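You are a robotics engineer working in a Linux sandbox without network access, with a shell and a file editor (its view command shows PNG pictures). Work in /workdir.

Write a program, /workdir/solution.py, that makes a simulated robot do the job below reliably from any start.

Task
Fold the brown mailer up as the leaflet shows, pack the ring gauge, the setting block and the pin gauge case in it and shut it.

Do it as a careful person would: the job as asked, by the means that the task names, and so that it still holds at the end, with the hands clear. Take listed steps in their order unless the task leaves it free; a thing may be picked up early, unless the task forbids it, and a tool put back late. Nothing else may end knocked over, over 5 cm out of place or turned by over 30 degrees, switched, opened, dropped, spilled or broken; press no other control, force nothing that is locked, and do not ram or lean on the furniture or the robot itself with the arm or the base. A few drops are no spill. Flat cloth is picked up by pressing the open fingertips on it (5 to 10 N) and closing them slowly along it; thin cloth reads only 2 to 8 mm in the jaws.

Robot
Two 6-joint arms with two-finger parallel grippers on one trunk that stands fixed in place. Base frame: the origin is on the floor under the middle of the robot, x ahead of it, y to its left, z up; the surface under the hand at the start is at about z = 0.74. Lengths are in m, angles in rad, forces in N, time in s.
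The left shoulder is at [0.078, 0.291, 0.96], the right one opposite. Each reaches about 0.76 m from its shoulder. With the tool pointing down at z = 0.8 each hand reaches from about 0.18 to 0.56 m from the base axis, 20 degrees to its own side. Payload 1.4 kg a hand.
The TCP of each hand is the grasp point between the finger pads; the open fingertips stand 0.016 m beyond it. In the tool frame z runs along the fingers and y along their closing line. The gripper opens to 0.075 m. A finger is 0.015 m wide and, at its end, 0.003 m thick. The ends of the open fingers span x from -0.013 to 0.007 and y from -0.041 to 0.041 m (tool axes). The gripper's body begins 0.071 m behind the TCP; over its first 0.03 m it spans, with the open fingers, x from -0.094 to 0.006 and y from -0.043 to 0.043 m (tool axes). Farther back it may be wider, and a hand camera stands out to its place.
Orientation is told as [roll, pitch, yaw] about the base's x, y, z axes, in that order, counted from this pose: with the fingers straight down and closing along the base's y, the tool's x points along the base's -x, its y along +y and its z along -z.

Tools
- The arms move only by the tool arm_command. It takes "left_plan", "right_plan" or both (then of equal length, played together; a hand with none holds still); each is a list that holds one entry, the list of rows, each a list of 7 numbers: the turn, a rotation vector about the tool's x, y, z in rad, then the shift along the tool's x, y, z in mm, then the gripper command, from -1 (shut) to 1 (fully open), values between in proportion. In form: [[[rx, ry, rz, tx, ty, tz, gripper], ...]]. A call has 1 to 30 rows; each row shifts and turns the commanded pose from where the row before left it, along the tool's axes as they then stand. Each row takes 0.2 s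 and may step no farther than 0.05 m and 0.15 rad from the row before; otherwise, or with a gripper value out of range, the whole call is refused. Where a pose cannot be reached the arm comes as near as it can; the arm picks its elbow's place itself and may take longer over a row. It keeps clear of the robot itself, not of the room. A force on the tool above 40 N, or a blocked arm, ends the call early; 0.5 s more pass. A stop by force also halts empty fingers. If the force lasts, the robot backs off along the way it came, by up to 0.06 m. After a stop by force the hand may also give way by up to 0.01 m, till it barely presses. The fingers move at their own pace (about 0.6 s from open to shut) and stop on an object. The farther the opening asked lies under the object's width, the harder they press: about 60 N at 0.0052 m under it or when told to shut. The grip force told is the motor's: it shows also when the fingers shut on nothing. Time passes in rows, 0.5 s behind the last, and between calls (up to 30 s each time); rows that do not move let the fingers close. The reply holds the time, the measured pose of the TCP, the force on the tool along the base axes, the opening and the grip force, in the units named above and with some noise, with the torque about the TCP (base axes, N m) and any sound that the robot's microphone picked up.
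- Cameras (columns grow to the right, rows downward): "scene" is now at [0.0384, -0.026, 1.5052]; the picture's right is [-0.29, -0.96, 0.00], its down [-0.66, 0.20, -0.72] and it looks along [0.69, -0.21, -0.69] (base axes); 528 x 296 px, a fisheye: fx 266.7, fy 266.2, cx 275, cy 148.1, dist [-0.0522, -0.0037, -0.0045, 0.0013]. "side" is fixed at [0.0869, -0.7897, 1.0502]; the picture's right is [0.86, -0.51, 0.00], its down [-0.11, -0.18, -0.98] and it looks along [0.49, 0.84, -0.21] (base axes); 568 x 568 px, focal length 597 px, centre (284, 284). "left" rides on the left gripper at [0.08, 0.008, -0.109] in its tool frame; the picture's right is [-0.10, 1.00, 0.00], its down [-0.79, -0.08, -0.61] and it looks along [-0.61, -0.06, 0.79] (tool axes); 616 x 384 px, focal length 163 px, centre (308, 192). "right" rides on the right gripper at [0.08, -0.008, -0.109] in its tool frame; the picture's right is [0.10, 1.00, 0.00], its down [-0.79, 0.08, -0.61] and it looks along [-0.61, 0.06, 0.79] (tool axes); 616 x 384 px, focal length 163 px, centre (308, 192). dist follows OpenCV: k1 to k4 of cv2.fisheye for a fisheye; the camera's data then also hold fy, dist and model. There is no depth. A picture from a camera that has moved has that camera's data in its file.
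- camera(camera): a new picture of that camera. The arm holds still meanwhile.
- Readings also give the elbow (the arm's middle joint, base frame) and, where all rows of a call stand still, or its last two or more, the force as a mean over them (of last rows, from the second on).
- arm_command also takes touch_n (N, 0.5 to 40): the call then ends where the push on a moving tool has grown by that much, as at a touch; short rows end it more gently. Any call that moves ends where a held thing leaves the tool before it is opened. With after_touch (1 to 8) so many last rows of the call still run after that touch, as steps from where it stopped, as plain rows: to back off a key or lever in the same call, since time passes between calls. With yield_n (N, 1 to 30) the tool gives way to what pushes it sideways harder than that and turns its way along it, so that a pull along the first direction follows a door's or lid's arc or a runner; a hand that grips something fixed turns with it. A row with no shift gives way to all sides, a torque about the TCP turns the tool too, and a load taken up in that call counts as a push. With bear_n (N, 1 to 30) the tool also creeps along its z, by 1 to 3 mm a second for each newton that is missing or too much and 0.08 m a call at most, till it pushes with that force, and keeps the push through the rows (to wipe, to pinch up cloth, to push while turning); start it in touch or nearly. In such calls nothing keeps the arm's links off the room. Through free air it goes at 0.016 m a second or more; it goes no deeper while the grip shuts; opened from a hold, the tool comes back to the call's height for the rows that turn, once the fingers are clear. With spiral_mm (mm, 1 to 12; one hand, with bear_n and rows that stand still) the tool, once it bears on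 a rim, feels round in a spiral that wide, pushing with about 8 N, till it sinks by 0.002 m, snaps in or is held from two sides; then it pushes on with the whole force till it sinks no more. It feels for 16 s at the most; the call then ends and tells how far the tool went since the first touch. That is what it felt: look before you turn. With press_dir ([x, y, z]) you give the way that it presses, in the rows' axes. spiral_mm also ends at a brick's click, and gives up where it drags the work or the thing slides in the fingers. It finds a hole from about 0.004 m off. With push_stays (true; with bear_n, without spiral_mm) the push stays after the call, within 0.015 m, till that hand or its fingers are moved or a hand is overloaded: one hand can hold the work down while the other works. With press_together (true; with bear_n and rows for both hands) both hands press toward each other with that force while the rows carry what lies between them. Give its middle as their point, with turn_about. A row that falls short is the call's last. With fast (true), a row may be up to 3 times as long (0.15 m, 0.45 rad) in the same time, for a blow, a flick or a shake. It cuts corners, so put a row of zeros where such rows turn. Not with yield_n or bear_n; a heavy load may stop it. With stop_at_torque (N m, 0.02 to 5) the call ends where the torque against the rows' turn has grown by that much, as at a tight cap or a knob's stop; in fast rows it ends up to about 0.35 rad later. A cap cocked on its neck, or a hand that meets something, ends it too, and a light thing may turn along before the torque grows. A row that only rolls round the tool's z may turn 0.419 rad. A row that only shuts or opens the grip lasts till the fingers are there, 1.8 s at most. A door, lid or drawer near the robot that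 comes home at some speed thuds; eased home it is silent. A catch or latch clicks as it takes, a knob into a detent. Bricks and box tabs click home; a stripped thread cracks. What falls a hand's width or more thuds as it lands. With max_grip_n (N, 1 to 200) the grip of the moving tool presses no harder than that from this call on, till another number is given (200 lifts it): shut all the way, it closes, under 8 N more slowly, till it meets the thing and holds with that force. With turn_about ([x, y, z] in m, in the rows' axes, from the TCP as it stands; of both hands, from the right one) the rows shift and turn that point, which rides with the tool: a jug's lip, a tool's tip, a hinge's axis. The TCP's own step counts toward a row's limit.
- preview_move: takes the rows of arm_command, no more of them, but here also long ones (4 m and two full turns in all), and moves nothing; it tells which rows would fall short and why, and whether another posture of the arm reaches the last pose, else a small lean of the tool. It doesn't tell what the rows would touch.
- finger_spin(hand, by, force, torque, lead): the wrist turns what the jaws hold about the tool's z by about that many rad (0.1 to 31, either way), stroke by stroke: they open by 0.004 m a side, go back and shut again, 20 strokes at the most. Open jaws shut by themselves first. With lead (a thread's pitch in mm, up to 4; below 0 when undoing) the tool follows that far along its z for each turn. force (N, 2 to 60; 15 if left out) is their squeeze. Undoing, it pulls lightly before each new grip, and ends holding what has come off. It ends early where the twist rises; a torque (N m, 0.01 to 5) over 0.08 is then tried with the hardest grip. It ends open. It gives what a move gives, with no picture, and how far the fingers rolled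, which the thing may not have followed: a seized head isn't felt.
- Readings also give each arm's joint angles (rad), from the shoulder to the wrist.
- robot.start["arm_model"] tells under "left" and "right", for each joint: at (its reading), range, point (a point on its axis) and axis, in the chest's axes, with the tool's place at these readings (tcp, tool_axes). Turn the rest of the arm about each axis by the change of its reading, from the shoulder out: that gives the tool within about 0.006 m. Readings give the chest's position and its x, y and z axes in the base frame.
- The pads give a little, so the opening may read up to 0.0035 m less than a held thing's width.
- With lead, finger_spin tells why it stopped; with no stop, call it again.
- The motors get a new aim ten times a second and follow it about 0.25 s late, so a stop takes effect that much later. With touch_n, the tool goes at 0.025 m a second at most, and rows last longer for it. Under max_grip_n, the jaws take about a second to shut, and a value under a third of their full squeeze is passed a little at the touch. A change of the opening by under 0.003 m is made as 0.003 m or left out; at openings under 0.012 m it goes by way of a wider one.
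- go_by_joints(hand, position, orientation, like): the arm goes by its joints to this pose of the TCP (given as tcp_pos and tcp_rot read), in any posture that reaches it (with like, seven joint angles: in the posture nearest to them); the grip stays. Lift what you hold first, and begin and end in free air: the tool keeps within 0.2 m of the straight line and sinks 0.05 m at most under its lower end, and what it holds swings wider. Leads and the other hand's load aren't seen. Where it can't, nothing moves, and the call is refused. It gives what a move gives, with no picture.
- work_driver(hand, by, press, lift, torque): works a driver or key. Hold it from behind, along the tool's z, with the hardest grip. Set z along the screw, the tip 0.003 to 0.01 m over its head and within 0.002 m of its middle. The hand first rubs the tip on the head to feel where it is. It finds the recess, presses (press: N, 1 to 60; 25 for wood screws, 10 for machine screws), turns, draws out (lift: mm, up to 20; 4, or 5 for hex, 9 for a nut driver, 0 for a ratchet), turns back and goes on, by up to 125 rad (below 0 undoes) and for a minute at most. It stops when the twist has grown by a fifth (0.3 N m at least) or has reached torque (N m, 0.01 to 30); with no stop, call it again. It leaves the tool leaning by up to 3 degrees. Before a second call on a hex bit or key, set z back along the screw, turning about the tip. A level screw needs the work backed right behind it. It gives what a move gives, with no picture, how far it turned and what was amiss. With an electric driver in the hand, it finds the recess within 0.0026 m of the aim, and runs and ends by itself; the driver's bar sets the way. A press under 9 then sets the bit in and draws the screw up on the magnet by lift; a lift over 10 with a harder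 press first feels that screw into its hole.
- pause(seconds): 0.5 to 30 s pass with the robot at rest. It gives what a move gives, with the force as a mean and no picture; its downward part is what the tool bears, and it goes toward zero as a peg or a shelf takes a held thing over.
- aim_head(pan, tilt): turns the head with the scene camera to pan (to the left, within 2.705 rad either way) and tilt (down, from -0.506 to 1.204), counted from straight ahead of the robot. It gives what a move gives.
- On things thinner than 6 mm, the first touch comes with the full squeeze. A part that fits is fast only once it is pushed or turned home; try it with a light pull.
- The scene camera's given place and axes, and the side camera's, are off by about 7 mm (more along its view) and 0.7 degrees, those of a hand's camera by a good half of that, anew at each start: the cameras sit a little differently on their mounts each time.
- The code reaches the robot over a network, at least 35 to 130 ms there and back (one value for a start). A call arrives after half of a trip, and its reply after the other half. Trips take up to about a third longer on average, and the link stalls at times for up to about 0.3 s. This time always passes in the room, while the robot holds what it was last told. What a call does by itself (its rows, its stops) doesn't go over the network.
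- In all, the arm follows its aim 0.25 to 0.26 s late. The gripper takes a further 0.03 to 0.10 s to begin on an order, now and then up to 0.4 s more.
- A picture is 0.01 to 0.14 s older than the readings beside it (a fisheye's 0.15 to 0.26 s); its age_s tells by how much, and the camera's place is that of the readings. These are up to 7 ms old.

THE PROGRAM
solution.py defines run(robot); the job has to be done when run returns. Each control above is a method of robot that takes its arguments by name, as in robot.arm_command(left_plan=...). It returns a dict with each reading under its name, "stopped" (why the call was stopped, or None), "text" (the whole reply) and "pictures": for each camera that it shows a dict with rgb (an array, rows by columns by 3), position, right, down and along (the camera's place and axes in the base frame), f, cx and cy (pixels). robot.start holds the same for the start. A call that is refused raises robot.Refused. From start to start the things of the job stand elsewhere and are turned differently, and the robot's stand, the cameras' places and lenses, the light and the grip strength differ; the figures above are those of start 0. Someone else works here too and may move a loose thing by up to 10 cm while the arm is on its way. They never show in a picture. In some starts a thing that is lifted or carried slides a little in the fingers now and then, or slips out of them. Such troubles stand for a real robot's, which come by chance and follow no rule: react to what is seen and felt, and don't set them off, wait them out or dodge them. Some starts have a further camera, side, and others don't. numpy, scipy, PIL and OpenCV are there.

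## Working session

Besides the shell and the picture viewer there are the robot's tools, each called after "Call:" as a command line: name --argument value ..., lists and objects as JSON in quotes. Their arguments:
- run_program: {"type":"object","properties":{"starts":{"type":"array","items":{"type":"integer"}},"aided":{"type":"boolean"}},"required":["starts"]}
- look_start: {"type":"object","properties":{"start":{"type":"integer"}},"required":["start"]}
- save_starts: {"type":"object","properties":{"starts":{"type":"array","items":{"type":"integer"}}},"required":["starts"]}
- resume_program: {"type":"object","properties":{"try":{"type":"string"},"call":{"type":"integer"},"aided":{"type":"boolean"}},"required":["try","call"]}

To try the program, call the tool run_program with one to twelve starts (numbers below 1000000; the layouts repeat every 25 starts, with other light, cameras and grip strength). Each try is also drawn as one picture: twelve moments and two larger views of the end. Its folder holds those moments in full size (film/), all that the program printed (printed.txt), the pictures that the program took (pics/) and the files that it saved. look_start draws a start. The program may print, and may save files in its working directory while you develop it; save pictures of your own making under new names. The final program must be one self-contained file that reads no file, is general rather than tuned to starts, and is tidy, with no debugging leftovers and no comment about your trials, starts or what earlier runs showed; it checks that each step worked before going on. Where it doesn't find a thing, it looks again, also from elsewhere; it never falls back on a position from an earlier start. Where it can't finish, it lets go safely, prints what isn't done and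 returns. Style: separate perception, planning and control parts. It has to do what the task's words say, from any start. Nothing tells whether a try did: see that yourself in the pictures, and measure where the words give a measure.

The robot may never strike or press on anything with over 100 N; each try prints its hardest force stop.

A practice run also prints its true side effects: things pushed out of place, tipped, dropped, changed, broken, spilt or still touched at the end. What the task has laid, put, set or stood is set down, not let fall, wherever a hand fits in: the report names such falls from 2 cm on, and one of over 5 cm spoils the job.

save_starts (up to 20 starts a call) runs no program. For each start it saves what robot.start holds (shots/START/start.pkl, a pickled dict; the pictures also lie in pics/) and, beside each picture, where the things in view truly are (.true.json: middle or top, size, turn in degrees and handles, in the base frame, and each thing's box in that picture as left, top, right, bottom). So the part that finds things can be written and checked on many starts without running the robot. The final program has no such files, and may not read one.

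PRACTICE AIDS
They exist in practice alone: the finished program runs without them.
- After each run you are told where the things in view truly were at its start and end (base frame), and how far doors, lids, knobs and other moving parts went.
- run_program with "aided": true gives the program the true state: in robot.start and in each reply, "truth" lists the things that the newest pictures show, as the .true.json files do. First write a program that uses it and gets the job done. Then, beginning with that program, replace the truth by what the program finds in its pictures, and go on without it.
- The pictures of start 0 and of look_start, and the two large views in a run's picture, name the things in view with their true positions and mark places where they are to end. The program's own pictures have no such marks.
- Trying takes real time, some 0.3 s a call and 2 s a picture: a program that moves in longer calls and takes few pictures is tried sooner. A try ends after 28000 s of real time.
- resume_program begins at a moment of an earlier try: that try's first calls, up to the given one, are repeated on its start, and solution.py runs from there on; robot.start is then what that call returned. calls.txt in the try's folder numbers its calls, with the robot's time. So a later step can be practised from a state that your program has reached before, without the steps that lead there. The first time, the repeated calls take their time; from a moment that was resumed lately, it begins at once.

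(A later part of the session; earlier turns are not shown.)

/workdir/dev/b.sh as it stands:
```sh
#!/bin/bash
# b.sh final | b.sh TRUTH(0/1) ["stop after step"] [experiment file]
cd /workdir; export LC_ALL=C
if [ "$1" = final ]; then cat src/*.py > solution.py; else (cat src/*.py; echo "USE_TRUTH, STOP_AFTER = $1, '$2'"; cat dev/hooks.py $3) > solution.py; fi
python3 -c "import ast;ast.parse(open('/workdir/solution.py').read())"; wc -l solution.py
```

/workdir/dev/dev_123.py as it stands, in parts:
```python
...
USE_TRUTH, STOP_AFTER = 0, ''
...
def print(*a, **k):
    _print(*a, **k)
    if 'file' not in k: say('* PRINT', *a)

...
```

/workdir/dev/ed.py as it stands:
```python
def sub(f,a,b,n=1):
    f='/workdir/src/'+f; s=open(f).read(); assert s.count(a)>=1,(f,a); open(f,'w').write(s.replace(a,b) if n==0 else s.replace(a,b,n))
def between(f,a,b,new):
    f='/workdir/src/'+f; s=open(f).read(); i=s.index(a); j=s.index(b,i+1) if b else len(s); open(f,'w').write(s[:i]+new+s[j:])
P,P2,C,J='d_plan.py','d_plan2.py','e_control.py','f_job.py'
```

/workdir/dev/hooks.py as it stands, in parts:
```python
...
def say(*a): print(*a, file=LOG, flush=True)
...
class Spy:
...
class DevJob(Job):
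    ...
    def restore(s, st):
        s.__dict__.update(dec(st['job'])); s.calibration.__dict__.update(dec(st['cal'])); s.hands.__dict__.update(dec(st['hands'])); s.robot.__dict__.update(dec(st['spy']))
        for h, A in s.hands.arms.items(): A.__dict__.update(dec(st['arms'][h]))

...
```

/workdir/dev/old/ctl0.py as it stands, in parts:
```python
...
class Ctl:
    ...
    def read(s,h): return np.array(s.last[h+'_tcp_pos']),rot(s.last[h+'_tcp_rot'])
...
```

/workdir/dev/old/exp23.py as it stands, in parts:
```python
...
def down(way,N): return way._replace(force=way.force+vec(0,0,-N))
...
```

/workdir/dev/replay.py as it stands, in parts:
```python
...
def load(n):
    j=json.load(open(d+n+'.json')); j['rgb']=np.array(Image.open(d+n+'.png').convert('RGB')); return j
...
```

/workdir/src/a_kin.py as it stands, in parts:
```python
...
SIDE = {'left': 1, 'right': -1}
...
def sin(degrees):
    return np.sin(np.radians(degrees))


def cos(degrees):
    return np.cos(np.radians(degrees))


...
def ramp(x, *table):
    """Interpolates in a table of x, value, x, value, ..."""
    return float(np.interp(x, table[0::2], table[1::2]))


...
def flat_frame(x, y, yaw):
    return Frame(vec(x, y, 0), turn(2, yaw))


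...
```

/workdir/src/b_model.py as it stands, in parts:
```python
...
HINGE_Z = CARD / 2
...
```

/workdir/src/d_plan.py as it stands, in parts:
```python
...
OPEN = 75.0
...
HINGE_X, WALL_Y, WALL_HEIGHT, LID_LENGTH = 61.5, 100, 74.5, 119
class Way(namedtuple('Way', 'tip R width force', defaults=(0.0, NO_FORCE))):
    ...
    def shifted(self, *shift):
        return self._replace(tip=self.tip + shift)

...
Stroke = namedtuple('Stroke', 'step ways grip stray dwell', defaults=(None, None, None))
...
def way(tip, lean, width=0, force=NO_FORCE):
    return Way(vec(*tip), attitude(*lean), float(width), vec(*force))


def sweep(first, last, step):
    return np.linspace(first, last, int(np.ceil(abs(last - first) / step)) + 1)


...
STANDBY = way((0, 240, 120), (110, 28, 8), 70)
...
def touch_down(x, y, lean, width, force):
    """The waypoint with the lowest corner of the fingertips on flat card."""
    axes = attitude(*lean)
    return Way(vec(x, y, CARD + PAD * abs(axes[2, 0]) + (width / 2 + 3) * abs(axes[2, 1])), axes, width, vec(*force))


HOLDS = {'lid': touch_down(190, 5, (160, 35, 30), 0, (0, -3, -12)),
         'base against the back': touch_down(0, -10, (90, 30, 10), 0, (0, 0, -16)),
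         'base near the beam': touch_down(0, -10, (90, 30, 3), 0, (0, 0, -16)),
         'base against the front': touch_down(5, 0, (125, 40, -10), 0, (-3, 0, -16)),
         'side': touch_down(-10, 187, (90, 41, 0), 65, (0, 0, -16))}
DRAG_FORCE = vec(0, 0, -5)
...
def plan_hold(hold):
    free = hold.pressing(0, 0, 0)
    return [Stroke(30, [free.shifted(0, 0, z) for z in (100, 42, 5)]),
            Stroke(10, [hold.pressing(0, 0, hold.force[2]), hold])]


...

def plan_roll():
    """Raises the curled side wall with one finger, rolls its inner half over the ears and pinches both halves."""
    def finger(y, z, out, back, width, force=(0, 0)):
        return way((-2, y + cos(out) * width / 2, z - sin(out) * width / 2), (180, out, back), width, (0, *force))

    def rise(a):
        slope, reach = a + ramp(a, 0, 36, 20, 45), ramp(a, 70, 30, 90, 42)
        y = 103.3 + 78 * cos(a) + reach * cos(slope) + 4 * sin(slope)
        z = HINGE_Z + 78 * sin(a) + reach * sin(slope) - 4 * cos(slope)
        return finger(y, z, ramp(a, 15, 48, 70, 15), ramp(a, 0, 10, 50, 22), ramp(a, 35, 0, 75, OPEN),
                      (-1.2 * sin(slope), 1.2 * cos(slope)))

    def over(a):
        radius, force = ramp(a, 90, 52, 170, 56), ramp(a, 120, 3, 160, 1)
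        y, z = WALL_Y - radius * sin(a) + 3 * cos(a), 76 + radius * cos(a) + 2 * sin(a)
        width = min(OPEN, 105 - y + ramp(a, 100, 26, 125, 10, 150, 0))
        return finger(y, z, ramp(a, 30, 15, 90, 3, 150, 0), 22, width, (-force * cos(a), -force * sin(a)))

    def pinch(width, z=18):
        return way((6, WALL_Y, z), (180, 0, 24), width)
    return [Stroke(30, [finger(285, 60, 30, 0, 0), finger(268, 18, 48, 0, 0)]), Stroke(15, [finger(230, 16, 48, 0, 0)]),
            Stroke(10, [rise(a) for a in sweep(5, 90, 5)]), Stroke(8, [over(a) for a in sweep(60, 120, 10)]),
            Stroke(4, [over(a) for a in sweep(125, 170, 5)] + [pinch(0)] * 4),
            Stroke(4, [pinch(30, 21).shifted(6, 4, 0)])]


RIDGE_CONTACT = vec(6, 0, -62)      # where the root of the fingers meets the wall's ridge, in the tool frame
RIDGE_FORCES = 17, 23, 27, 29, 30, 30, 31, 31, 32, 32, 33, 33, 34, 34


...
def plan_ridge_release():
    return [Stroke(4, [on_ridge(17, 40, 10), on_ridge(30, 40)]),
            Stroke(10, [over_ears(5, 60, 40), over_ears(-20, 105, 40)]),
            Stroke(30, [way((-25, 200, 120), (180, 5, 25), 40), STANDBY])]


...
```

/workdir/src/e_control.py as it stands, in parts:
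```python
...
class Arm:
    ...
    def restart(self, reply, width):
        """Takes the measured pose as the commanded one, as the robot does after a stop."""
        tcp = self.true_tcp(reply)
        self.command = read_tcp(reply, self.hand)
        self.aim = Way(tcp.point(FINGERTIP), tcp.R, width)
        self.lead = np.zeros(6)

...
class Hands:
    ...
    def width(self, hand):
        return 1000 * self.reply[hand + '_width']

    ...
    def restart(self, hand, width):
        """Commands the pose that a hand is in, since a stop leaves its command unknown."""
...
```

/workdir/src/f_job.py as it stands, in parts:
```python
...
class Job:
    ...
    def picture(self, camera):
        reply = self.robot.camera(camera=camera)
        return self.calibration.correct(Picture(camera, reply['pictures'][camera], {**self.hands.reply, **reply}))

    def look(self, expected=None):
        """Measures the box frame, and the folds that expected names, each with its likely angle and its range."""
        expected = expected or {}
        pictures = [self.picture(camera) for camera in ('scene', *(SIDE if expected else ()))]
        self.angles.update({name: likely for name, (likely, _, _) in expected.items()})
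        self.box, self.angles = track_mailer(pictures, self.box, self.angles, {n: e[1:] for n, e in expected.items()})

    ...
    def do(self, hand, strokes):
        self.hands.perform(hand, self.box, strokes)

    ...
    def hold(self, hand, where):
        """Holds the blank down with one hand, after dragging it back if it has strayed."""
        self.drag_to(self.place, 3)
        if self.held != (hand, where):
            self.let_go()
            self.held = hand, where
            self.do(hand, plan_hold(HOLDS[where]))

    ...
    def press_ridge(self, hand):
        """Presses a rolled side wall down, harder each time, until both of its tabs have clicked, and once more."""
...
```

```bash
cd /workdir && for r in 126 123 122 121 120 119 118; do for d in runs/${r}_start*; do [ -f $d/log.txt ] || continue; awk -v d=$d '/== lock the (left|right)/{s=substr($5,1,1)} /\(-12 -?166 85\)/{c=$0; sub(/.*>>/,"",c)} /\(-12 -?236 63\)/{e=$0; sub(/.*>>/,"",e)} /\(-2 -?113 102\)/{f=$0; sub(/.*>>/,"",f); g=$5" "$6" "$7" "$8" "$9; print substr(d,6), s, "curl:" c " |rest:" e " |rise: " f}' $d/log.txt | sed -E 's/ (box=\([^)]*\)(t[0-9]+)?|[LR][fb]e=[-0-9]+|F=[0-9]+|B=[0-9]+)//g' ; done; done | cut -c1-140
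```

```text
126_start102 l curl: Lt=18 Li=72 Rt=-1 |rest: Lt=4 Li=28 |rise:  Lo=90 Lt=10 Li=44
126_start102 r curl: Rt=68 Ri=18 |rest: Rt=27 Ri=4 |rise:  Ro=82 Rt=53 Ri=10
126_start103 l curl: Lt=11 Li=79 |rest: Lt=0 Li=30 |rise:  Lo=86 Lt=7 Li=55
126_start103 r curl: Rt=28 Ri=2 |rest: Rt=27 |rise:  Ro=84 Rt=46 Ri=8
126_start105 l curl: Lt=65 Li=21 |rest: Lt=24 Li=6 |rise:  Lo=82 Lt=47 Li=11
126_start105 r curl: Ro=0 Rt=66 Ri=16 |rest: Rt=28 Ri=4 |rise:  Ro=82 Rt=48 Ri=8
126_start110 l curl: Li=18 Lt=66 |rest: Li=5 Lt=27 |rise:  Li=9 Lo=84 Lt=46
126_start110 r curl: Rt=17 Ri=-1 |rest:#330 | r12 (-12 -236 63) e(1 -1 1) F(0 0 -3) w44 |rise:  Ro=90 Rt=34 Ri=6
123_start25 l curl: Lt=1 Rt=-1 |rest:#330 | l12 (-12 236 63) e(0 -3 4) F(0 -2 -2) w44 |rise:  Lo=90 Lt=36 Li=4 Ro=1
123_start25 r curl: Rt=22 Ri=64 |rest: Rt=6 Ri=24 |rise:  Ro=87 Rt=15 Ri=43 Rw=1
123_start26 l curl: Lt=0 Li=0 |rest:#311 | l12 (-12 236 63) e(3 0 3) F(-1 -1 -2) w44 |rise:  Lo=90 Lt=33 Li=6
123_start26 r curl: Ro=0 Rt=20 Ri=68 |rest: Rt=5 Ri=27 |rise:  Lt=85 Ro=86 Rt=12 Ri=47
123_start27 l curl: Li=81 Rt=-1 Lt=10 |rest: Li=33 Lt=0 |rise:  Lo=92 Li=41 Ro=4 Lt=6
123_start27 l curl: Li=81 Rt=-1 Lt=10 |rest: Li=33 Lt=0 |rise:  Lo=90 Li=48 Lt=6
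123_start27 r curl: Rt=67 Ri=16 |rest: Rt=29 Ri=4 |rise:  Ro=81 Rt=51 Ri=9
123_start30 l curl: Lt=2 Li=27 |rest: Rt=-1 |rise:  Lo=90 Lt=9 Li=40
123_start30 r curl: Rt=68 Ri=16 |rest: Rt=27 Ri=2 |rise:  Li=86 Ro=82 Rt=50 Ri=7
123_start32 l curl: Lt=4 Li=29 |rest: Li=27 |rise:  Lo=90 Lt=11 Li=43
123_start32 r curl: Rt=30 Ri=58 |rest: Rt=11 Ri=23 |rise:  Ro=85 Rt=20 Ri=38
123_start43 l curl: Lt=66 Li=17 |rest: Lt=26 Li=4 |rise:  Lo=83 Lt=49 Li=9
123_start43 r curl: Rt=67 Ri=17 |rest: Rt=31 Ri=5 |rise:  Ro=81 Rt=50 Ri=9
123_start53 l curl: Lt=19 Rt=-1 Li=71 |rest: Lt=5 Li=28 |rise:  Lo=90 Lt=10 Li=43
123_start53 r curl: Rt=8 Ri=15 |rest:#312 | r12 (-12 -236 63) e(-3 -2 1) F(0 1 -1) w44 |rise:  Ro=90 Rt=18 Ri=25 Li=97
123_start54 l curl: Lt=64 Li=22 Rt=-1 |rest: Lt=26 Li=7 |rise:  Lo=85 Lt=45 Li=12
123_start54 r curl: Rt=69 Ri=16 |rest: Rt=30 Ri=3 |rise:  Rt=53 Ri=8 Ro=82
123_start62 l curl: Lt=4 Li=31 |rest: Li=27 |rise:  Lo=89 Lt=10 Li=41
123_start62 r curl: Rt=24 Ri=63 |rest: Rt=7 Ri=24 |rise:  Ro=88 Rt=15 Ri=41
123_start67 l curl: Lt=2 Li=15 |rest:#300 | l12 (-12 236 63) e(0 -2 0) F(0 -1 -3) w44 |rise:  Ro=1 Lo=90 Lt=12 Li=33
123_start67 r curl: Rt=68 Ri=17 |rest: Rt=27 Ri=4 |rise:  Ro=81 Rt=54 Ri=11
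123_start73 l curl: Lt=18 |rest:#299 | l12 (-12 236 63) e(0 -1 3) F(0 0 -2) w44 |rise:  Lo=90 Lt=34 Li=5
123_start73 r curl: Rt=20 Ri=68 |rest: Rt=5 Ri=26 |rise:  Ro=87 Rt=13 Ri=47
123_start74 l curl: Lt=21 Li=69 |rest: Lt=6 Li=27 |rise:  Lo=87 Lt=12 Li=45
123_start74 r curl: Rt=2 Ri=27 |rest:#368 | r12 (-12 -236 63) e(-1 1 0) F(0 1 -3) w45 |rise:  Ro=90 Rt=9 Ri=40
```

```bash
cd /workdir && cat > dev/x_roll.py <<'EOF'
FINE = True
def start_job(robot, marks, done, box, **angles):
    spy = Spy(robot); job = DevJob(spy)
    st = [s for s in pickle.load(open(marks, 'rb')) if s['done'] == done][-1]
    job.restore(st); spy.shown = {}; spy.n = 0; spy.when = {}; spy.ang = {}; job.step_name = 'x'
    job.box = flat_frame(*box); job.angles.update(angles); job.held = None
    for hand in SIDE: job.hands.restart(hand, job.hands.width(hand))
    return job
def slow(job, hand, strokes, pics=()):
    for st in strokes:
        for w in st.ways:
            job.do(hand, [st._replace(ways=[w])])
def run(robot):
    job = start_job(robot, '/workdir/runs/126_start105/marks.pkl', 'bend the lid out of the way', (383, -81, 1.2), **{'left inner': 22, 'left ridge': 9})
    job.held = 'right', 'side'
    job.do('right', plan_hold(HOLDS['side'])[1:])
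    job.picture('scene'); job.picture('left')
    r = plan_roll()
    slow(job, 'left', r[:2])
    for i, w in enumerate(r[2].ways[:10]):
        job.do('left', [Stroke(10, [w])])
        if i in (1, 3, 5): job.picture('scene'); job.picture('left'); job.picture('right')
    say('* end', job.robot.ang)
EOF
dev/b.sh 0 "" dev/x_roll.py
```

```text
2201 solution.py
```

Call:
resume_program --try "125_start105" --call 308 --aided true

```text
start 105: the program ran to its end; ended at 685 s after 27 calls; force stops 1, the hardest at 40 N; side effects: mailer right inner is still touched; mailer left inner is still touched; picture: runs/127_start105/film.png
truly, at the start (base frame, m): brown mailer middle [0.328, -0.159, 0.741], turned -73.0 degrees; ring gauge middle [0.256, 0.138, 0.748], turned -80.0 degrees; brown mailer inside top [0.331, -0.158, 0.743], turned -73.0 degrees; setting block middle [0.552, 0.188, 0.748], turned -123.0 degrees; pin gauge case middle [0.271, -0.491, 0.748], turned 21.0 degrees; brown mailer left inner wall middle [0.265, 0.051, 0.741], turned to 0.0 degrees (shut 90.0, open 0.0); brown mailer left wall top middle [0.276, 0.014, 0.741], turned to 0.0 degrees (shut 90.0, open 0.0); brown mailer left outer wall middle [0.288, -0.025, 0.741], turned to -0.0 degrees (shut 90.0, open 0.0); brown mailer right front ear middle [0.271, -0.309, 0.741], turned to -0.0 degrees (shut 90.0, open 0.0); brown mailer right outer wall middle [0.367, -0.293, 0.741], turned to 0.0 degrees (shut 90.0, open 0.0); brown mailer front wall middle [0.234, -0.187, 0.741], turned to 0.0 degrees (shut 90.0, open 0.0); brown mailer right wall top middle [0.379, -0.331, 0.741], turned to 0.0 degrees (shut 90.0, open 0.0); brown mailer left front ear middle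 [0.199, -0.064, 0.741], turned to -0.0 degrees (shut 90.0, open 0.0); brown mailer left back ear middle [0.384, -0.009, 0.741], turned to 0.0 degrees (shut 90.0, open 0.0); brown mailer right inner wall middle [0.39, -0.369, 0.741], turned to 0.0 degrees (shut 90.0, open 0.0); brown mailer right back ear middle [0.457, -0.254, 0.741], turned to 0.0 degrees (shut 90.0, open 0.0)
truly, at the end (base frame, m): brown mailer middle [0.372, -0.079, 0.742], turned -89.0 degrees; ring gauge middle [0.331, 0.284, 0.748], turned -23.0 degrees; brown mailer inside top [0.376, -0.079, 0.743], turned -89.0 degrees; setting block middle [0.574, 0.245, 0.748], turned 175.0 degrees; pin gauge case middle [0.271, -0.491, 0.748], turned 21.0 degrees; brown mailer right wall top middle [0.376, -0.259, 0.741], turned to -0.6 degrees (shut 90.0, open 0.0); brown mailer right inner wall middle [0.377, -0.298, 0.741], turned to 0.7 degrees (shut 90.0, open 0.0); brown mailer left inner wall middle [0.368, 0.1, 0.789], turned to 74.3 degrees (shut 90.0, open 0.0); brown mailer right outer wall middle [0.375, -0.219, 0.742], turned to -0.0 degrees (shut 90.0, open 0.0); brown mailer left wall top middle [0.368, 0.1, 0.752], turned to 13.3 degrees (shut 90.0, open 0.0); brown mailer right front ear middle [0.338, -0.181, 0.779], turned to 88.3 degrees (shut 90.0, open 0.0); brown mailer left outer wall middle [0.369, 0.06, 0.746], turned to 7.0 degrees (shut 90.0, open 0.0); brown mailer left front ear middle [0.333, 0.018, 0.779], turned to 93.1 degrees (shut 90.0, open 0.0); brown mailer left back ear middle [0.409, 0.02, 0.78], turned to 92.9 degrees (shut 90.0, open 0.0); brown mailer right back ear middle [0.414, -0.179, 0.78], turned to 88.4 degrees (shut 90.0, open 0.0); brown mailer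 left lid wing middle [0.47, 0.042, 0.866], turned to 2.3 degrees (shut 90.0, open 0.0)
truly, parts that move: brown mailer left inner wall turns from 90 (shut) to 0 (open) degrees: 0 at the start, 0 to 80 on the way, 74.3 at the end; brown mailer left wall top turns from 90 (shut) to 0 (open) degrees: 0 at the start, -0.8 to 15.1 on the way, 13.3 at the end; brown mailer left outer wall turns from 90 (shut) to 0 (open) degrees: -0 at the start, -0.5 to 13.4 on the way, 7 at the end; brown mailer right front ear turns from 90 (shut) to 0 (open) degrees: -0 at the start, -16.6 to 172 on the way, 88.3 at the end; brown mailer right outer wall turns from 90 (shut) to 0 (open) degrees: 0 at the start, -0.7 to 6 on the way, -0 at the end; brown mailer front wall turns from 90 (shut) to 0 (open) degrees: 0 at the start, 0 to 143.8 on the way, 85.8 at the end; brown mailer right wall top turns from 90 (shut) to 0 (open) degrees: 0 at the start, -1.1 to 5.3 on the way, -0.6 at the end; brown mailer left front ear turns from 90 (shut) to 0 (open) degrees: -0 at the start, -16.6 to 172 on the way, 93.1 at the end
```

```bash
cd /workdir && cut -c1-230 runs/127_start105/log.txt
```

```text
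#3 | r7 (-10 -187 7) e(-6 2 -1) F(-5 0 15) w64   >> Ro=-0.0 Rt=-0.5 Ri=0.6
#6 | l12 (-2 285 60) e(-1 -1 -1) F(0 0 1) w0   >> Lfe=93.1
#7 | l3 (-2 268 18) e(-1 0 -2) F(-2 -1 1) w0   >> Lbe=92.9
#8 | l3 (-2 230 16) e(-3 -1 -2) F(2 2 -1) w0
#9 | l3 (-2 206 26) e(0 -2 3) F(2 2 0) w0   >> Lo=1.5 Lt=7.0 Li=45.1
#10 | l2 (-2 202 36) e(0 -1 2) F(2 2 -2) w0   >> Lo=3.9 Lt=6.9 Li=45.0 Ro=0.7 box=(382 -81 0)t1
#14 | l2 (-2 198 45) e(0 -1 2) F(2 1 -2) w0   >> Lo=5.3 Lt=7.9 Li=48.5 Ro=1.8 box=(382 -81 0)t2
#15 | l2 (-2 193 54) e(-1 -1 1) F(2 1 -3) w0   >> Lo=6.8 Lt=9.2 Li=53.7 Ro=2.7 box=(382 -81 0)t3
#19 | l1 (-2 188 61) e(-1 -1 1) F(2 2 -2) w0   >> Lo=8.0 Lt=10.2 Li=57.8 Ro=3.5 box=(382 -82 0)t4
#20 | l1 (-2 182 68) e(-2 1 -2) F(-1 1 -2) w0   >> Lo=9.1 Lt=11.1 Li=61.2 Ro=4.1
#24 | l1 (-2 176 75) e(-2 0 1) F(-2 2 -3) w0   >> Lo=11.5 Lt=12.9 Li=67.8 Ro=5.0 Ri=0.7 box=(382 -82 0)t5
#25 | l1 (-2 174 79) e(-2 1 1) F(-2 2 -2) w10   >> Lo=13.4 Lt=14.0 Li=72.4 Ro=6.0 box=(382 -82 0)t6
#26 | l1 (-2 171 82) e(-1 1 1) F(2 2 -2) w19   >> Lo=13.0 Lt=15.1 Li=78.8 Ro=3.3 Rt=-0.6 Ri=0.6 box=(382 -82 0)t3
#27 | l1 (-2 167 85) e(0 -2 3) F(0 1 -2) w28   >> Lo=7.0 Lt=13.3 Li=74.3 Ro=-0.0 Ri=0.7 box=(382 -81 0)
* end {'front': 85.8, 'left outer': 7.0, 'left ridge': 13.3, 'left inner': 74.3, 'left wing': 2.3, 'right front ear': 88.3, 'right back ear': 88.4, 'right outer': -0.0, 'right ridge': -0.6, 'right inner': 0.7, 'right wing': -1.3, 
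```

```bash
cd /workdir && python3 - <<'EOF'
import ast,difflib
a=ast.unparse(ast.parse(open('dev/dev_123.py').read().split('USE_TRUTH, STOP_AFTER')[0])).split('\n'); b=ast.unparse(ast.parse(open('dev/final_125.py').read())).split('\n')
for l in difflib.unified_diff(a,b,lineterm='',n=0):
    if not l.startswith('@@'): print(l[:170])
EOF
for r in 123 126; do for d in runs/${r}_start*; do echo "$(basename $d) $(grep -m1 -E '\(0 10 7\)' $d/log.txt | cut -d'|' -f2 | cut -c1-45) | $(grep -m1 -E '\(200 122 10\)' $d/log.txt | cut -d')' -f2- | cut -c1-50) | $(grep -m1 -E '\(199 84 18\)' $d/log.txt | cut -d')' -f2- | cut -c1-70)"; done; done; grep -h -E '\(6 -?100 18\)' runs/12[36]_start*/log.txt | grep -o ' w[0-9]*' | sort | uniq -c
```

```text
--- 
+++ 
-    elbow = np.degrees(np.arccos(np.clip((reach ** 2 - UPPER_ARM ** 2 - FOREARM ** 2) / (2 * UPPER_ARM * FOREARM), -1, 1)))
+    cosine = (reach ** 2 - UPPER_ARM ** 2 - FOREARM ** 2) / (2 * UPPER_ARM * FOREARM)
+    elbow = np.degrees(np.arccos(np.clip(cosine, -1, 1)))
-        parts.append((Frame(a, turn(2, atan2(along[1], along[0])) @ turn(1, atan2(np.hypot(*along[:2]), along[2]))), solid))
+        axes = turn(2, atan2(along[1], along[0])) @ turn(1, atan2(np.hypot(*along[:2]), along[2]))
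+        parts.append((Frame(a, axes), solid))
-    pose = climb(lambda pose: window.score(window.draw([(placed(pose), gauge.solid)])), pose, [4, 4, 8 * (len(yaws) > 1)], 4)
+    steps = [4, 4, 8 * (len(yaws) > 1)]
+    pose = climb(lambda pose: window.score(window.draw([(placed(pose), gauge.solid)])), pose, steps, 4)
-        return edge_way(vec(203, 92, 0), vec(0, 1, 0), a, radius, (180, 7 + 0.3 * a, 20), 70, deep=gap_under(angle, 65), **forces)
+        lean = (180, 7 + 0.3 * a, 20)
+        return edge_way(vec(203, 92, 0), vec(0, 1, 0), a, radius, lean, 70, deep=gap_under(angle, 65), **forces)
-    return [Stroke(30, [way((150, 190, 100), (180, 7, 20), 70)]), *plan_catch(edge, angle, 65.5, 6, 8), Stroke(8, rise(angle, 30), stray=22), Stroke(8, rise(30, 66)), St
+    return [Stroke(30, [way((150, 190, 100), (180, 7, 20), 70)]), *plan_catch(edge, angle, 65.5, 6, 8), Stroke(8, rise(angle, 30), stray=22), Stroke(8, rise(30, 66)), St
-        return front_edge(a, ramp(a, 75, 73, 105, 58), -45, ramp(a, 80, 40, 130, 50), 26, lift=force, deep=ramp(a, 75, 13, 105, 0), inward=min(force, ramp(a, 50, 0, 60, 
+        radius, width, deep = (ramp(a, 75, 73, 105, 58), ramp(a, 80, 40, 130, 50), ramp(a, 75, 13, 105, 0))
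+        inward = min(force, ramp(a, 50, 0, 60, 2.5, 100, 2.5, 115, 0))
+        return front_edge(a, radius, -45, width, 26, lift=force, deep=deep, inward=inward)
-    return [wing_way(lid, a, ramp(a, 0, 0, 15, 4, 110, 4.5, 140, 0)) for a in sweep(7.5, 180, 7.5)] + [wing_way(lid, 180)] * 3
+    fold = [wing_way(lid, a, ramp(a, 0, 0, 15, 4, 110, 4.5, 140, 0)) for a in sweep(7.5, 180, 7.5)]
+    return fold + [wing_way(lid, 180)] * 3
-    """Pushes a wing, which has set too far in while it was held, out again so that it comes to rest square to the lid."""
+    """A wing sets too far in while it is held; this pushes it out again, to come to rest square to the lid."""
-def plan_shut(lid):
-    """Swings the lid down with the tuck flap pinched to it, lets the flap in behind the front wall and presses."""
+def on_shut_lid(lid, tilt, width, force):
+    top = lid_frame(lid)
+    middle = top.point([HINGE_Z, 0, LID_LENGTH - 45]) - vec(cos(tilt), 0, sin(tilt)) * width / 2
+    return astride(middle, tilt, width, -force * top.R[:, 0])
+BESIDE_LID = way((0, 250, 170), (110, 25, 10), OPEN)
+
+def plan_lid_approach():
+    return [Stroke(30, [BESIDE_LID, on_shut_lid(50, 15, OPEN, 0)])]
+
+def plan_lid_press():
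+    """Presses the lid home and keeps it there until its crease has set."""
+    home = [on_shut_lid(a, ramp(a, 70, 25, 90, 15), OPEN, ramp(a, 70, 3, 90, 8)) for a in sweep(70, 90, 4)]
+    return [Stroke(4, home + [on_shut_lid(90, 15, OPEN, 10)] * 2, grip=200, dwell=18), Stroke(8, [on_shut_lid(a, 15, OPEN, 0) for a in (90, 75, 50)]), Stroke(30, [BESIDE
+
+def plan_lid_swing(lid):
+    """Swings the lid down with the tuck flap pinched to it, and lets the flap in behind the front wall."""
-
-    def press(a, tilt, width, force):
-        top = lid_frame(a)
-        middle = top.point([HINGE_Z, 0, LID_LENGTH - 45]) - vec(cos(tilt), 0, sin(tilt)) * width / 2
-        return astride(middle, tilt, width, -force * top.R[:, 0])
-    home = [press(a, ramp(a, 70, 25, 90, 15), OPEN, ramp(a, 70, 3, 90, 8)) for a in sweep(74, 90, 4)]
-    return [Stroke(5, [swing(a) for a in sweep(lid, 38, 4)[1:]]), Stroke(2, [swing(38, 9)] * 6, grip=12), Stroke(4, [swing(a, 9) for a in sweep(38, 66, 3)]), Stroke(3, [
+    return [Stroke(5, [swing(a) for a in sweep(lid, 38, 4)[1:]]), Stroke(2, [swing(38, 9)] * 6, grip=12), Stroke(4, [swing(a, 9) for a in sweep(38, 66, 3)]), Stroke(3, [
+        shifts = {0, long * (len(leans) > 1) * 0.3 * gauge.length}
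-        for hand, heading, lean, shift in product(SIDE, headings, leans, {0, long * (len(leans) > 1) * 0.3 * gauge.length}):
+        for hand, heading, lean, shift in product(SIDE, headings, leans, shifts):
-                cost = abs(lean - 12) / 10 + shift / 5 + (1 - cos(heading)) * 2 + 10 * (SIDE[hand] * self.box.local(frame.p)[1] < 0)
+                across = SIDE[hand] * self.box.local(frame.p)[1] < 0
+                cost = abs(lean - 12) / 10 + shift / 5 + (1 - cos(heading)) * 2 + 10 * across
-        places = table_grid(max(bench.near + 70, 330), bench.far - 50, bench.right + 100, bench.left - 70, 20).reshape(-1, 3)
+        area = (max(bench.near + 70, 330), bench.far - 50, bench.right + 100, bench.left - 70)
+        places = table_grid(*area, 20).reshape(-1, 3)
-    return way((0, y, 4 + PAD * sin(PACKING_LEAN) + CARD), (180, -y / 8, PACKING_LEAN), GAUGES[name].width - 10).out_of(box)
+    tip = (0, y, 4 + PAD * sin(PACKING_LEAN) + CARD)
+    return way(tip, (180, -y / 8, PACKING_LEAN), GAUGES[name].width - 10).out_of(box)
-        raise Trouble(f'{TRIES} tries did not do it' + ''.join((f', {name} at {self.angles[name]:.0f}' for name in expected)))
+        seen = ''.join((f', {name} at {self.angles[name]:.0f}' for name in expected))
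+        raise Trouble(f'{TRIES} tries did not do it{seen}')
-        """Presses a rolled side wall down, harder each time, until both of its tabs have clicked."""
+        """Presses a rolled side wall down, harder each time, until both of its tabs have clicked, and once more."""
+            locked = self.hands.clicks >= 2
-            if self.hands.clicks >= 2:
+            if locked:
-        self.angles.update({part: 90 for part in (outer, ridge, inner, f'{hand} front ear', f'{hand} back ear')}, front=87, back=87)
+        square = (outer, ridge, inner, f'{hand} front ear', f'{hand} back ear')
+        self.angles.update(dict.fromkeys(square, 90), front=87, back=87)
-                self.hands.move({hand: [down.opened(shut + 10)] + [down.opened(shut)] * 3 + [down.opened(shut).shifted(0, 0, 12)]}, 5)
+                closed = down.opened(shut)
+                self.hands.move({hand: [down.opened(shut + 10), closed, closed, closed, closed.shifted(0, 0, 12)]}, 5)
-                self.hands.move({hand: [down.opened(shut), down]}, 6)
+                self.hands.move({hand: [closed, down]}, 6)
-        ways, holder = ([way.for_hand(hand).out_of(self.box) for way in wing_fold_ways(self.lid)], self.hands.aim(OTHER[hand]))
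-        self.hands.move({hand: ways, OTHER[hand]: [holder.pressing(*holder.force - 0.6 * way.force) for way in ways]}, 6)
+        ways = [way.for_hand(hand).out_of(self.box) for way in wing_fold_ways(self.lid)]
+        holder = self.hands.aim(OTHER[hand])
+        pushing_back = [holder.pressing(*holder.force - 0.6 * way.force) for way in ways]
+        self.hands.move({hand: ways, OTHER[hand]: pushing_back}, 6)
+        """Folds the wing a little past square, where it keeps the tuck flap from being folded too far."""
+            self.robot.pause(seconds=3)
-        self.insist(fold, {'lid': (-14, -25, 10), 'right wing': (90, 0, 130)}, lambda: self.angles['right wing'] > 72)
+        self.insist(fold, {'lid': (-14, -25, 10), 'right wing': (95, 0, 130)}, lambda: self.angles['right wing'] > 89)
-        self.do('right', plan_shut(self.lid))
-        self.look({'lid': (90, 20, 95), 'tuck': (90, 40, 120)})
-        if self.angles['lid'] < 78:
-            raise Trouble('the lid does not stay shut')
+
+        def press_again():
+            self.do('right', plan_lid_approach() + plan_lid_press())
+        shut = {'lid': (90, 20, 95), 'tuck': (90, 40, 120)}
+        self.attempt(lambda: self.do('right', plan_lid_swing(self.lid) + plan_lid_press()))
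+        self.look(shut)
+        if self.angles['lid'] < 85:
+            self.insist(press_again, shut, lambda: self.angles['lid'] >= 85)
123_start25  r7 (0 10 7) e(-8 -3 -1) F(-3 -2 25) w0 |  e(-2 4 -4) F(6 2 -3) w0   >> Lw=26 ring=(563 332  |  e(2 10 -4) F(3 3 -2) w0   >> B=3 Lw=48 box=(336 2 2)
123_start26  r7 (0 10 7) e(-6 -5 0) F(-2 -3 26) w0 |  e(-1 4 -3) F(4 2 -1) w0   >> Lw=26 |  e(1 10 -3) F(4 3 -3) w0   >> B=3 Lw=48 box=(307 2 -2)
123_start27  r7 (0 10 7) e(-4 -6 -1) F(-1 -2 24) w0 |  e(-1 4 -3) F(1 1 -1) w0   >> Lw=30 |  e(3 12 -4) F(-1 4 -1) w0   >> B=2 Lw=48 Lid=1 box=(339 2 -1)
123_start30  r7 (0 10 7) e(-7 -6 -3) F(-2 -3 24) w0 |  e(2 8 0) F(-4 4 3) w0   >> Lw=28 |  e(5 9 -2) F(2 3 0) w0   >> B=4 Lid=1 Lw=48 box=(321 -79 0)
123_start32  r7 (0 10 7) e(-6 -5 -1) F(-2 -2 24) w0 |  e(2 11 -2) F(3 5 0) w0   >> Lw=22 |  e(7 10 0) F(2 4 -1) w0   >> Lw=48 B=3 Lid=1 box=(335 1 0)
123_start43  |  e(-2 3 -2) F(2 1 -3) w0   >> Lw=32 |  e(1 11 -4) F(2 4 -1) w0   >> B=4 Lw=49 Lid=1
123_start53  r7 (0 10 7) e(-5 -7 -1) F(-2 -2 24) w0 |  e(3 13 -2) F(6 6 -2) w0   >> Lw=22 |  e(4 12 -2) F(4 3 -2) w0   >> B=3 Lw=48 box=(336 1 -2)
123_start54  r7 (0 10 7) e(-6 -5 -2) F(-2 -1 24) w0 |  e(-1 11 -3) F(0 4 0) w0   >> Lw=23 |  e(4 11 -2) F(4 4 -2) w0   >> B=2 Lw=47 box=(336 1 -1)
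123_start62  r7 (0 10 7) e(-5 -5 -2) F(-2 -2 26) w0 |  e(2 12 -2) F(6 6 -2) w0   >> Lw=22 box=(332 1 -1) |  e(3 10 -3) F(4 4 -2) w0   >> B=2 Lw=47 box=(333 1 -3)
123_start67  |  e(-1 3 -4) F(4 2 0) w0   >> Lw=30 box=(270 1 -2) |  e(4 11 -3) F(3 3 -2) w0   >> B=3 Lid=1 Lw=48
123_start73  r7 (0 10 7) e(-5 -3 -2) F(-1 -1 24) w0 |  e(-3 2 -3) F(6 2 -4) w0   >> Lw=28 |  e(1 10 -3) F(2 4 -3) w0   >> B=3 Lw=48
123_start74  r7 (0 10 7) e(-4 -5 -2) F(-2 -2 24) w0 |  e(-1 2 -4) F(4 2 -3) w0   >> Lw=31 |  e(3 12 -5) F(-3 3 -1) w0   >> B=3 Lid=1 Lw=48 box=(336 0 -2)
126_start102  r7 (0 10 7) e(-6 -6 -2) F(-3 -3 25) w0 |  e(-2 4 -2) F(2 2 -2) w0   >> Lw=30 |  e(2 11 -4) F(3 3 -2) w0   >> Lw=48 B=3 box=(338 0 0)
126_start103  r7 (0 10 7) e(-4 -8 -1) F(-1 -2 23) w0 |  e(-1 12 -2) F(3 6 0) w0   >> Lw=22 |  e(3 12 -2) F(3 3 -2) w0   >> B=3 Lid=1 Lw=48
126_start105  r7 (0 10 7) e(-8 -6 -4) F(-4 -4 26) w0 |  e(2 8 -2) F(-2 4 2) w0   >> Lw=24 |  e(4 45 -10) F(-1 0 -1) w0 a(4 1 1)   >> Lw=23 box=(321 -80 -1)
126_start110  r7 (0 10 7) e(-3 -8 -2) F(-2 -4 26) w0 |  e(0 12 -3) F(3 6 0) w0   >> Lw=22 |  e(3 10 -4) F(4 3 -2) w0   >> B=4 Lid=1 Lw=48 box=(316 2 -1)
      1  w41
     22  w8
     10  w9
```

```bash
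cd /workdir && PYTHONPATH=dev python3 - <<'EOF'
from ed import *
between(P, "def plan_roll():", "    def over(a):", '''def side_finger(y, z, out, back, width, force=(0, 0)):
    """The waypoint that has the tip of the inner finger at y and z."""
    return way((-2, y + cos(out) * width / 2, z - sin(out) * width / 2), (180, out, back), width, (0, *force))


def under_side(a, reach, out, width):
    """The finger under the inner half of a side wall, at some reach from its fold; a is the outer half's angle."""
    slope = a + ramp(a, 0, 36, 20, 45)
    y = 103.3 + 78 * cos(a) + reach * cos(slope) + 4 * sin(slope)
    z = HINGE_Z + 78 * sin(a) + reach * sin(slope) - 4 * cos(slope)
    return side_finger(y, z, out, ramp(a, 0, 10, 50, 22), width, (-1.2 * sin(slope), 1.2 * cos(slope)))


SIDE_APPROACH = [Stroke(30, [side_finger(285, 60, 30, 0, 0), side_finger(268, 18, 48, 0, 0)]),
                 Stroke(15, [side_finger(230, 16, 48, 0, 0)])]


def plan_side_crease():
    """Lifts a side wall close to its fold, which creases even a stiff foot. The base has to be held down."""
    rise = [under_side(a, 12, ramp(a, 20, 54, 75, 40), 0) for a in sweep(5, 75, 5)]
    return [*SIDE_APPROACH, Stroke(7, rise), Stroke(12, rise[:2:-1] + [side_finger(275, 35, 45, 5, 0)]),
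            Stroke(30, [side_finger(295, 100, 30, 5, 0), STANDBY.shifted(0, 40, 0)])]


def plan_roll():
    """Raises the curled side wall with one finger, rolls its inner half over the ears and pinches both halves."""
    def rise(a):
        return under_side(a, ramp(a, 70, 30, 90, 42), ramp(a, 15, 48, 70, 15), ramp(a, 35, 0, 75, OPEN))

''')
sub(P, "return finger(y, z, ramp(a, 30, 15, 90, 3, 150, 0)", "return side_finger(y, z, ramp(a, 30, 15, 90, 3, 150, 0)")
between(P, "    def pinch(width, z=18):", "\n\nRIDGE_CONTACT", '''    return [*SIDE_APPROACH, Stroke(10, [rise(a) for a in sweep(5, 90, 5)]),
            Stroke(8, [over(a) for a in sweep(60, 120, 10)]),
            Stroke(4, [over(a) for a in sweep(125, 170, 5)] + [wall_pinch(0)] * 4)]


def wall_pinch(width, z=18):
    return way((6, WALL_Y, z), (180, 0, 24), width)


WALL_LET_GO = [Stroke(4, [wall_pinch(30, 21).shifted(6, 4, 0)])]
''')
sub(P, """         'side': touch_down(""", """         'floor': touch_down(0, -5, (90, 33, 3), 0, (0, 0, -14)),
         'side': touch_down(""")
EOF
sed -n '/^def plan_roll/,/^RIDGE_CONTACT/p' src/d_plan.py
cat > dev/x_roll.py <<'EOF'
FINE = True
def start_job(robot, marks, done, box, **angles):
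    spy = Spy(robot); job = DevJob(spy)
    st = [s for s in pickle.load(open(marks, 'rb')) if s['done'] == done][-1]
    job.restore(st); spy.shown = {}; spy.n = 0; spy.when = {}; spy.ang = {}; job.step_name = 'x'
    job.box = flat_frame(*box); job.angles.update(angles); job.held = None
    for hand in SIDE: job.hands.restart(hand, job.hands.width(hand))
    return job
def slow(job, hand, strokes, n=2):
    for st in strokes:
        for i in range(0, len(st.ways), n):
            job.do(hand, [st._replace(ways=st.ways[i:i + n])])
def run(robot):
    job = start_job(robot, '/workdir/runs/126_start105/marks.pkl', 'bend the lid out of the way', (383, -81, 1.2), **{'left inner': 22, 'left ridge': 9})
    job.held = 'right', 'side'
    job.do('right', plan_hold(HOLDS['side'])[1:])
    job.do('left', plan_roll()); job.do('left', WALL_LET_GO + plan_ridge_release()[1:])
    job.look({'left outer': (0, 0, 95), 'left ridge': (10, 0, 60), 'left inner': (30, 0, 70)})
    job.hold('right', 'floor')
    slow(job, 'left', plan_side_crease())
    job.hold('right', 'side')
    job.look({'left outer': (25, 0, 95), 'left ridge': (10, 0, 60), 'left inner': (30, 0, 70)})
    r = plan_roll(); job.do('left', r[:2]); slow(job, 'left', r[2:3], 4); job.do('left', r[3:] + WALL_LET_GO); job.hands.clicks = 0
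    job.press_ridge('left')
    job.look({'left outer': (90, 0, 95), 'left ridge': (90, 0, 100), 'left inner': (90, 0, 120)})
    say('* end', job.robot.ang)
EOF
dev/b.sh 0 "" dev/x_roll.py
```

```text
def plan_roll():
    """Raises the curled side wall with one finger, rolls its inner half over the ears and pinches both halves."""
    def rise(a):
        return under_side(a, ramp(a, 70, 30, 90, 42), ramp(a, 15, 48, 70, 15), ramp(a, 35, 0, 75, OPEN))

    def over(a):
        radius, force = ramp(a, 90, 52, 170, 56), ramp(a, 120, 3, 160, 1)
        y, z = WALL_Y - radius * sin(a) + 3 * cos(a), 76 + radius * cos(a) + 2 * sin(a)
        width = min(OPEN, 105 - y + ramp(a, 100, 26, 125, 10, 150, 0))
        return side_finger(y, z, ramp(a, 30, 15, 90, 3, 150, 0), 22, width, (-force * cos(a), -force * sin(a)))

    return [*SIDE_APPROACH, Stroke(10, [rise(a) for a in sweep(5, 90, 5)]),
            Stroke(8, [over(a) for a in sweep(60, 120, 10)]),
            Stroke(4, [over(a) for a in sweep(125, 170, 5)] + [wall_pinch(0)] * 4)]


def wall_pinch(width, z=18):
    return way((6, WALL_Y, z), (180, 0, 24), width)


WALL_LET_GO = [Stroke(4, [wall_pinch(30, 21).shifted(6, 4, 0)])]


RIDGE_CONTACT = vec(6, 0, -62)      # where the root of the fingers meets the wall's ridge, in the tool frame
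2226 solution.py
```

Call:
resume_program --try "125_start105" --call 308 --aided true

```text
start 105: the program ran to its end; ended at 892 s after 92 calls; force stops 0; side effects: mailer right inner is still touched; picture: runs/128_start105/film.png
truly, at the start (base frame, m): brown mailer middle [0.328, -0.159, 0.741], turned -73.0 degrees; ring gauge middle [0.256, 0.138, 0.748], turned -80.0 degrees; brown mailer inside top [0.331, -0.158, 0.743], turned -73.0 degrees; setting block middle [0.552, 0.188, 0.748], turned -123.0 degrees; pin gauge case middle [0.271, -0.491, 0.748], turned 21.0 degrees; brown mailer left inner wall middle [0.265, 0.051, 0.741], turned to 0.0 degrees (shut 90.0, open 0.0); brown mailer left wall top middle [0.276, 0.014, 0.741], turned to 0.0 degrees (shut 90.0, open 0.0); brown mailer left outer wall middle [0.288, -0.025, 0.741], turned to -0.0 degrees (shut 90.0, open 0.0); brown mailer right front ear middle [0.271, -0.309, 0.741], turned to -0.0 degrees (shut 90.0, open 0.0); brown mailer right outer wall middle [0.367, -0.293, 0.741], turned to 0.0 degrees (shut 90.0, open 0.0); brown mailer front wall middle [0.234, -0.187, 0.741], turned to 0.0 degrees (shut 90.0, open 0.0); brown mailer right wall top middle [0.379, -0.331, 0.741], turned to 0.0 degrees (shut 90.0, open 0.0); brown mailer left front ear middle [0.199, -0.064, 0.741], turned to -0.0 degrees (shut 90.0, open 0.0); brown mailer left back ear middle [0.384, -0.009, 0.741], turned to 0.0 degrees (shut 90.0, open 0.0); brown mailer right inner wall middle [0.39, -0.369, 0.741], turned to 0.0 degrees (shut 90.0, open 0.0); brown mailer right back ear middle [0.457, -0.254, 0.741], turned to 0.0 degrees (shut 90.0, open 0.0)
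truly, at the end (base frame, m): brown mailer middle [0.374, -0.077, 0.742], turned -89.0 degrees; ring gauge middle [0.331, 0.284, 0.748], turned -23.0 degrees; brown mailer inside top [0.378, -0.077, 0.743], turned -89.0 degrees; setting block middle [0.574, 0.245, 0.748], turned 175.0 degrees; pin gauge case middle [0.271, -0.491, 0.748], turned 21.0 degrees; brown mailer right wall top middle [0.378, -0.256, 0.741], turned to -0.8 degrees (shut 90.0, open 0.0); brown mailer right inner wall middle [0.379, -0.296, 0.741], turned to 0.9 degrees (shut 90.0, open 0.0); brown mailer right outer wall middle [0.377, -0.217, 0.742], turned to -0.0 degrees (shut 90.0, open 0.0); brown mailer right front ear middle [0.34, -0.178, 0.779], turned to 88.2 degrees (shut 90.0, open 0.0); brown mailer right back ear middle [0.417, -0.177, 0.781], turned to 88.3 degrees (shut 90.0, open 0.0); brown mailer left inner wall middle [0.37, 0.128, 0.771], turned to 47.8 degrees (shut 90.0, open 0.0); brown mailer left wall top middle [0.37, 0.103, 0.742], turned to 4.6 degrees (shut 90.0, open 0.0); brown mailer left lid wing middle [0.475, 0.045, 0.866], turned to 2.2 degrees (shut 90.0, open 0.0); brown mailer left outer wall middle [0.371, 0.063, 0.742], turned to 0.3 degrees (shut 90.0, open 0.0); brown mailer right lid wing middle [0.482, -0.194, 0.865], turned to -1.1 degrees (shut 90.0, open 0.0); brown mailer left front ear middle [0.335, 0.027, 0.779], turned to 80.3 degrees (shut 90.0, open 0.0)
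truly, parts that move: brown mailer left inner wall turns from 90 (shut) to 0 (open) degrees: 0 at the start, 0 to 94.7 on the way, 47.8 at the end; brown mailer left wall top turns from 90 (shut) to 0 (open) degrees: 0 at the start, 0 to 14.8 on the way, 4.6 at the end; brown mailer left outer wall turns from 90 (shut) to 0 (open) degrees: -0 at the start, -0 to 13.8 on the way, 0.3 at the end; brown mailer right front ear turns from 90 (shut) to 0 (open) degrees: -0 at the start, -0 to 88.3 on the way, 88.2 at the end; brown mailer right outer wall turns from 90 (shut) to 0 (open) degrees: 0 at the start, -0.7 to 2 on the way, -0 at the end; brown mailer front wall turns from 90 (shut) to 0 (open) degrees: 0 at the start, 0 to 85.8 on the way, 85.8 at the end; brown mailer right wall top turns from 90 (shut) to 0 (open) degrees: 0 at the start, -0.8 to 0 on the way, -0.8 at the end; brown mailer left front ear turns from 90 (shut) to 0 (open) degrees: -0 at the start, -0 to 93.3 on the way, 80.3 at the end
```

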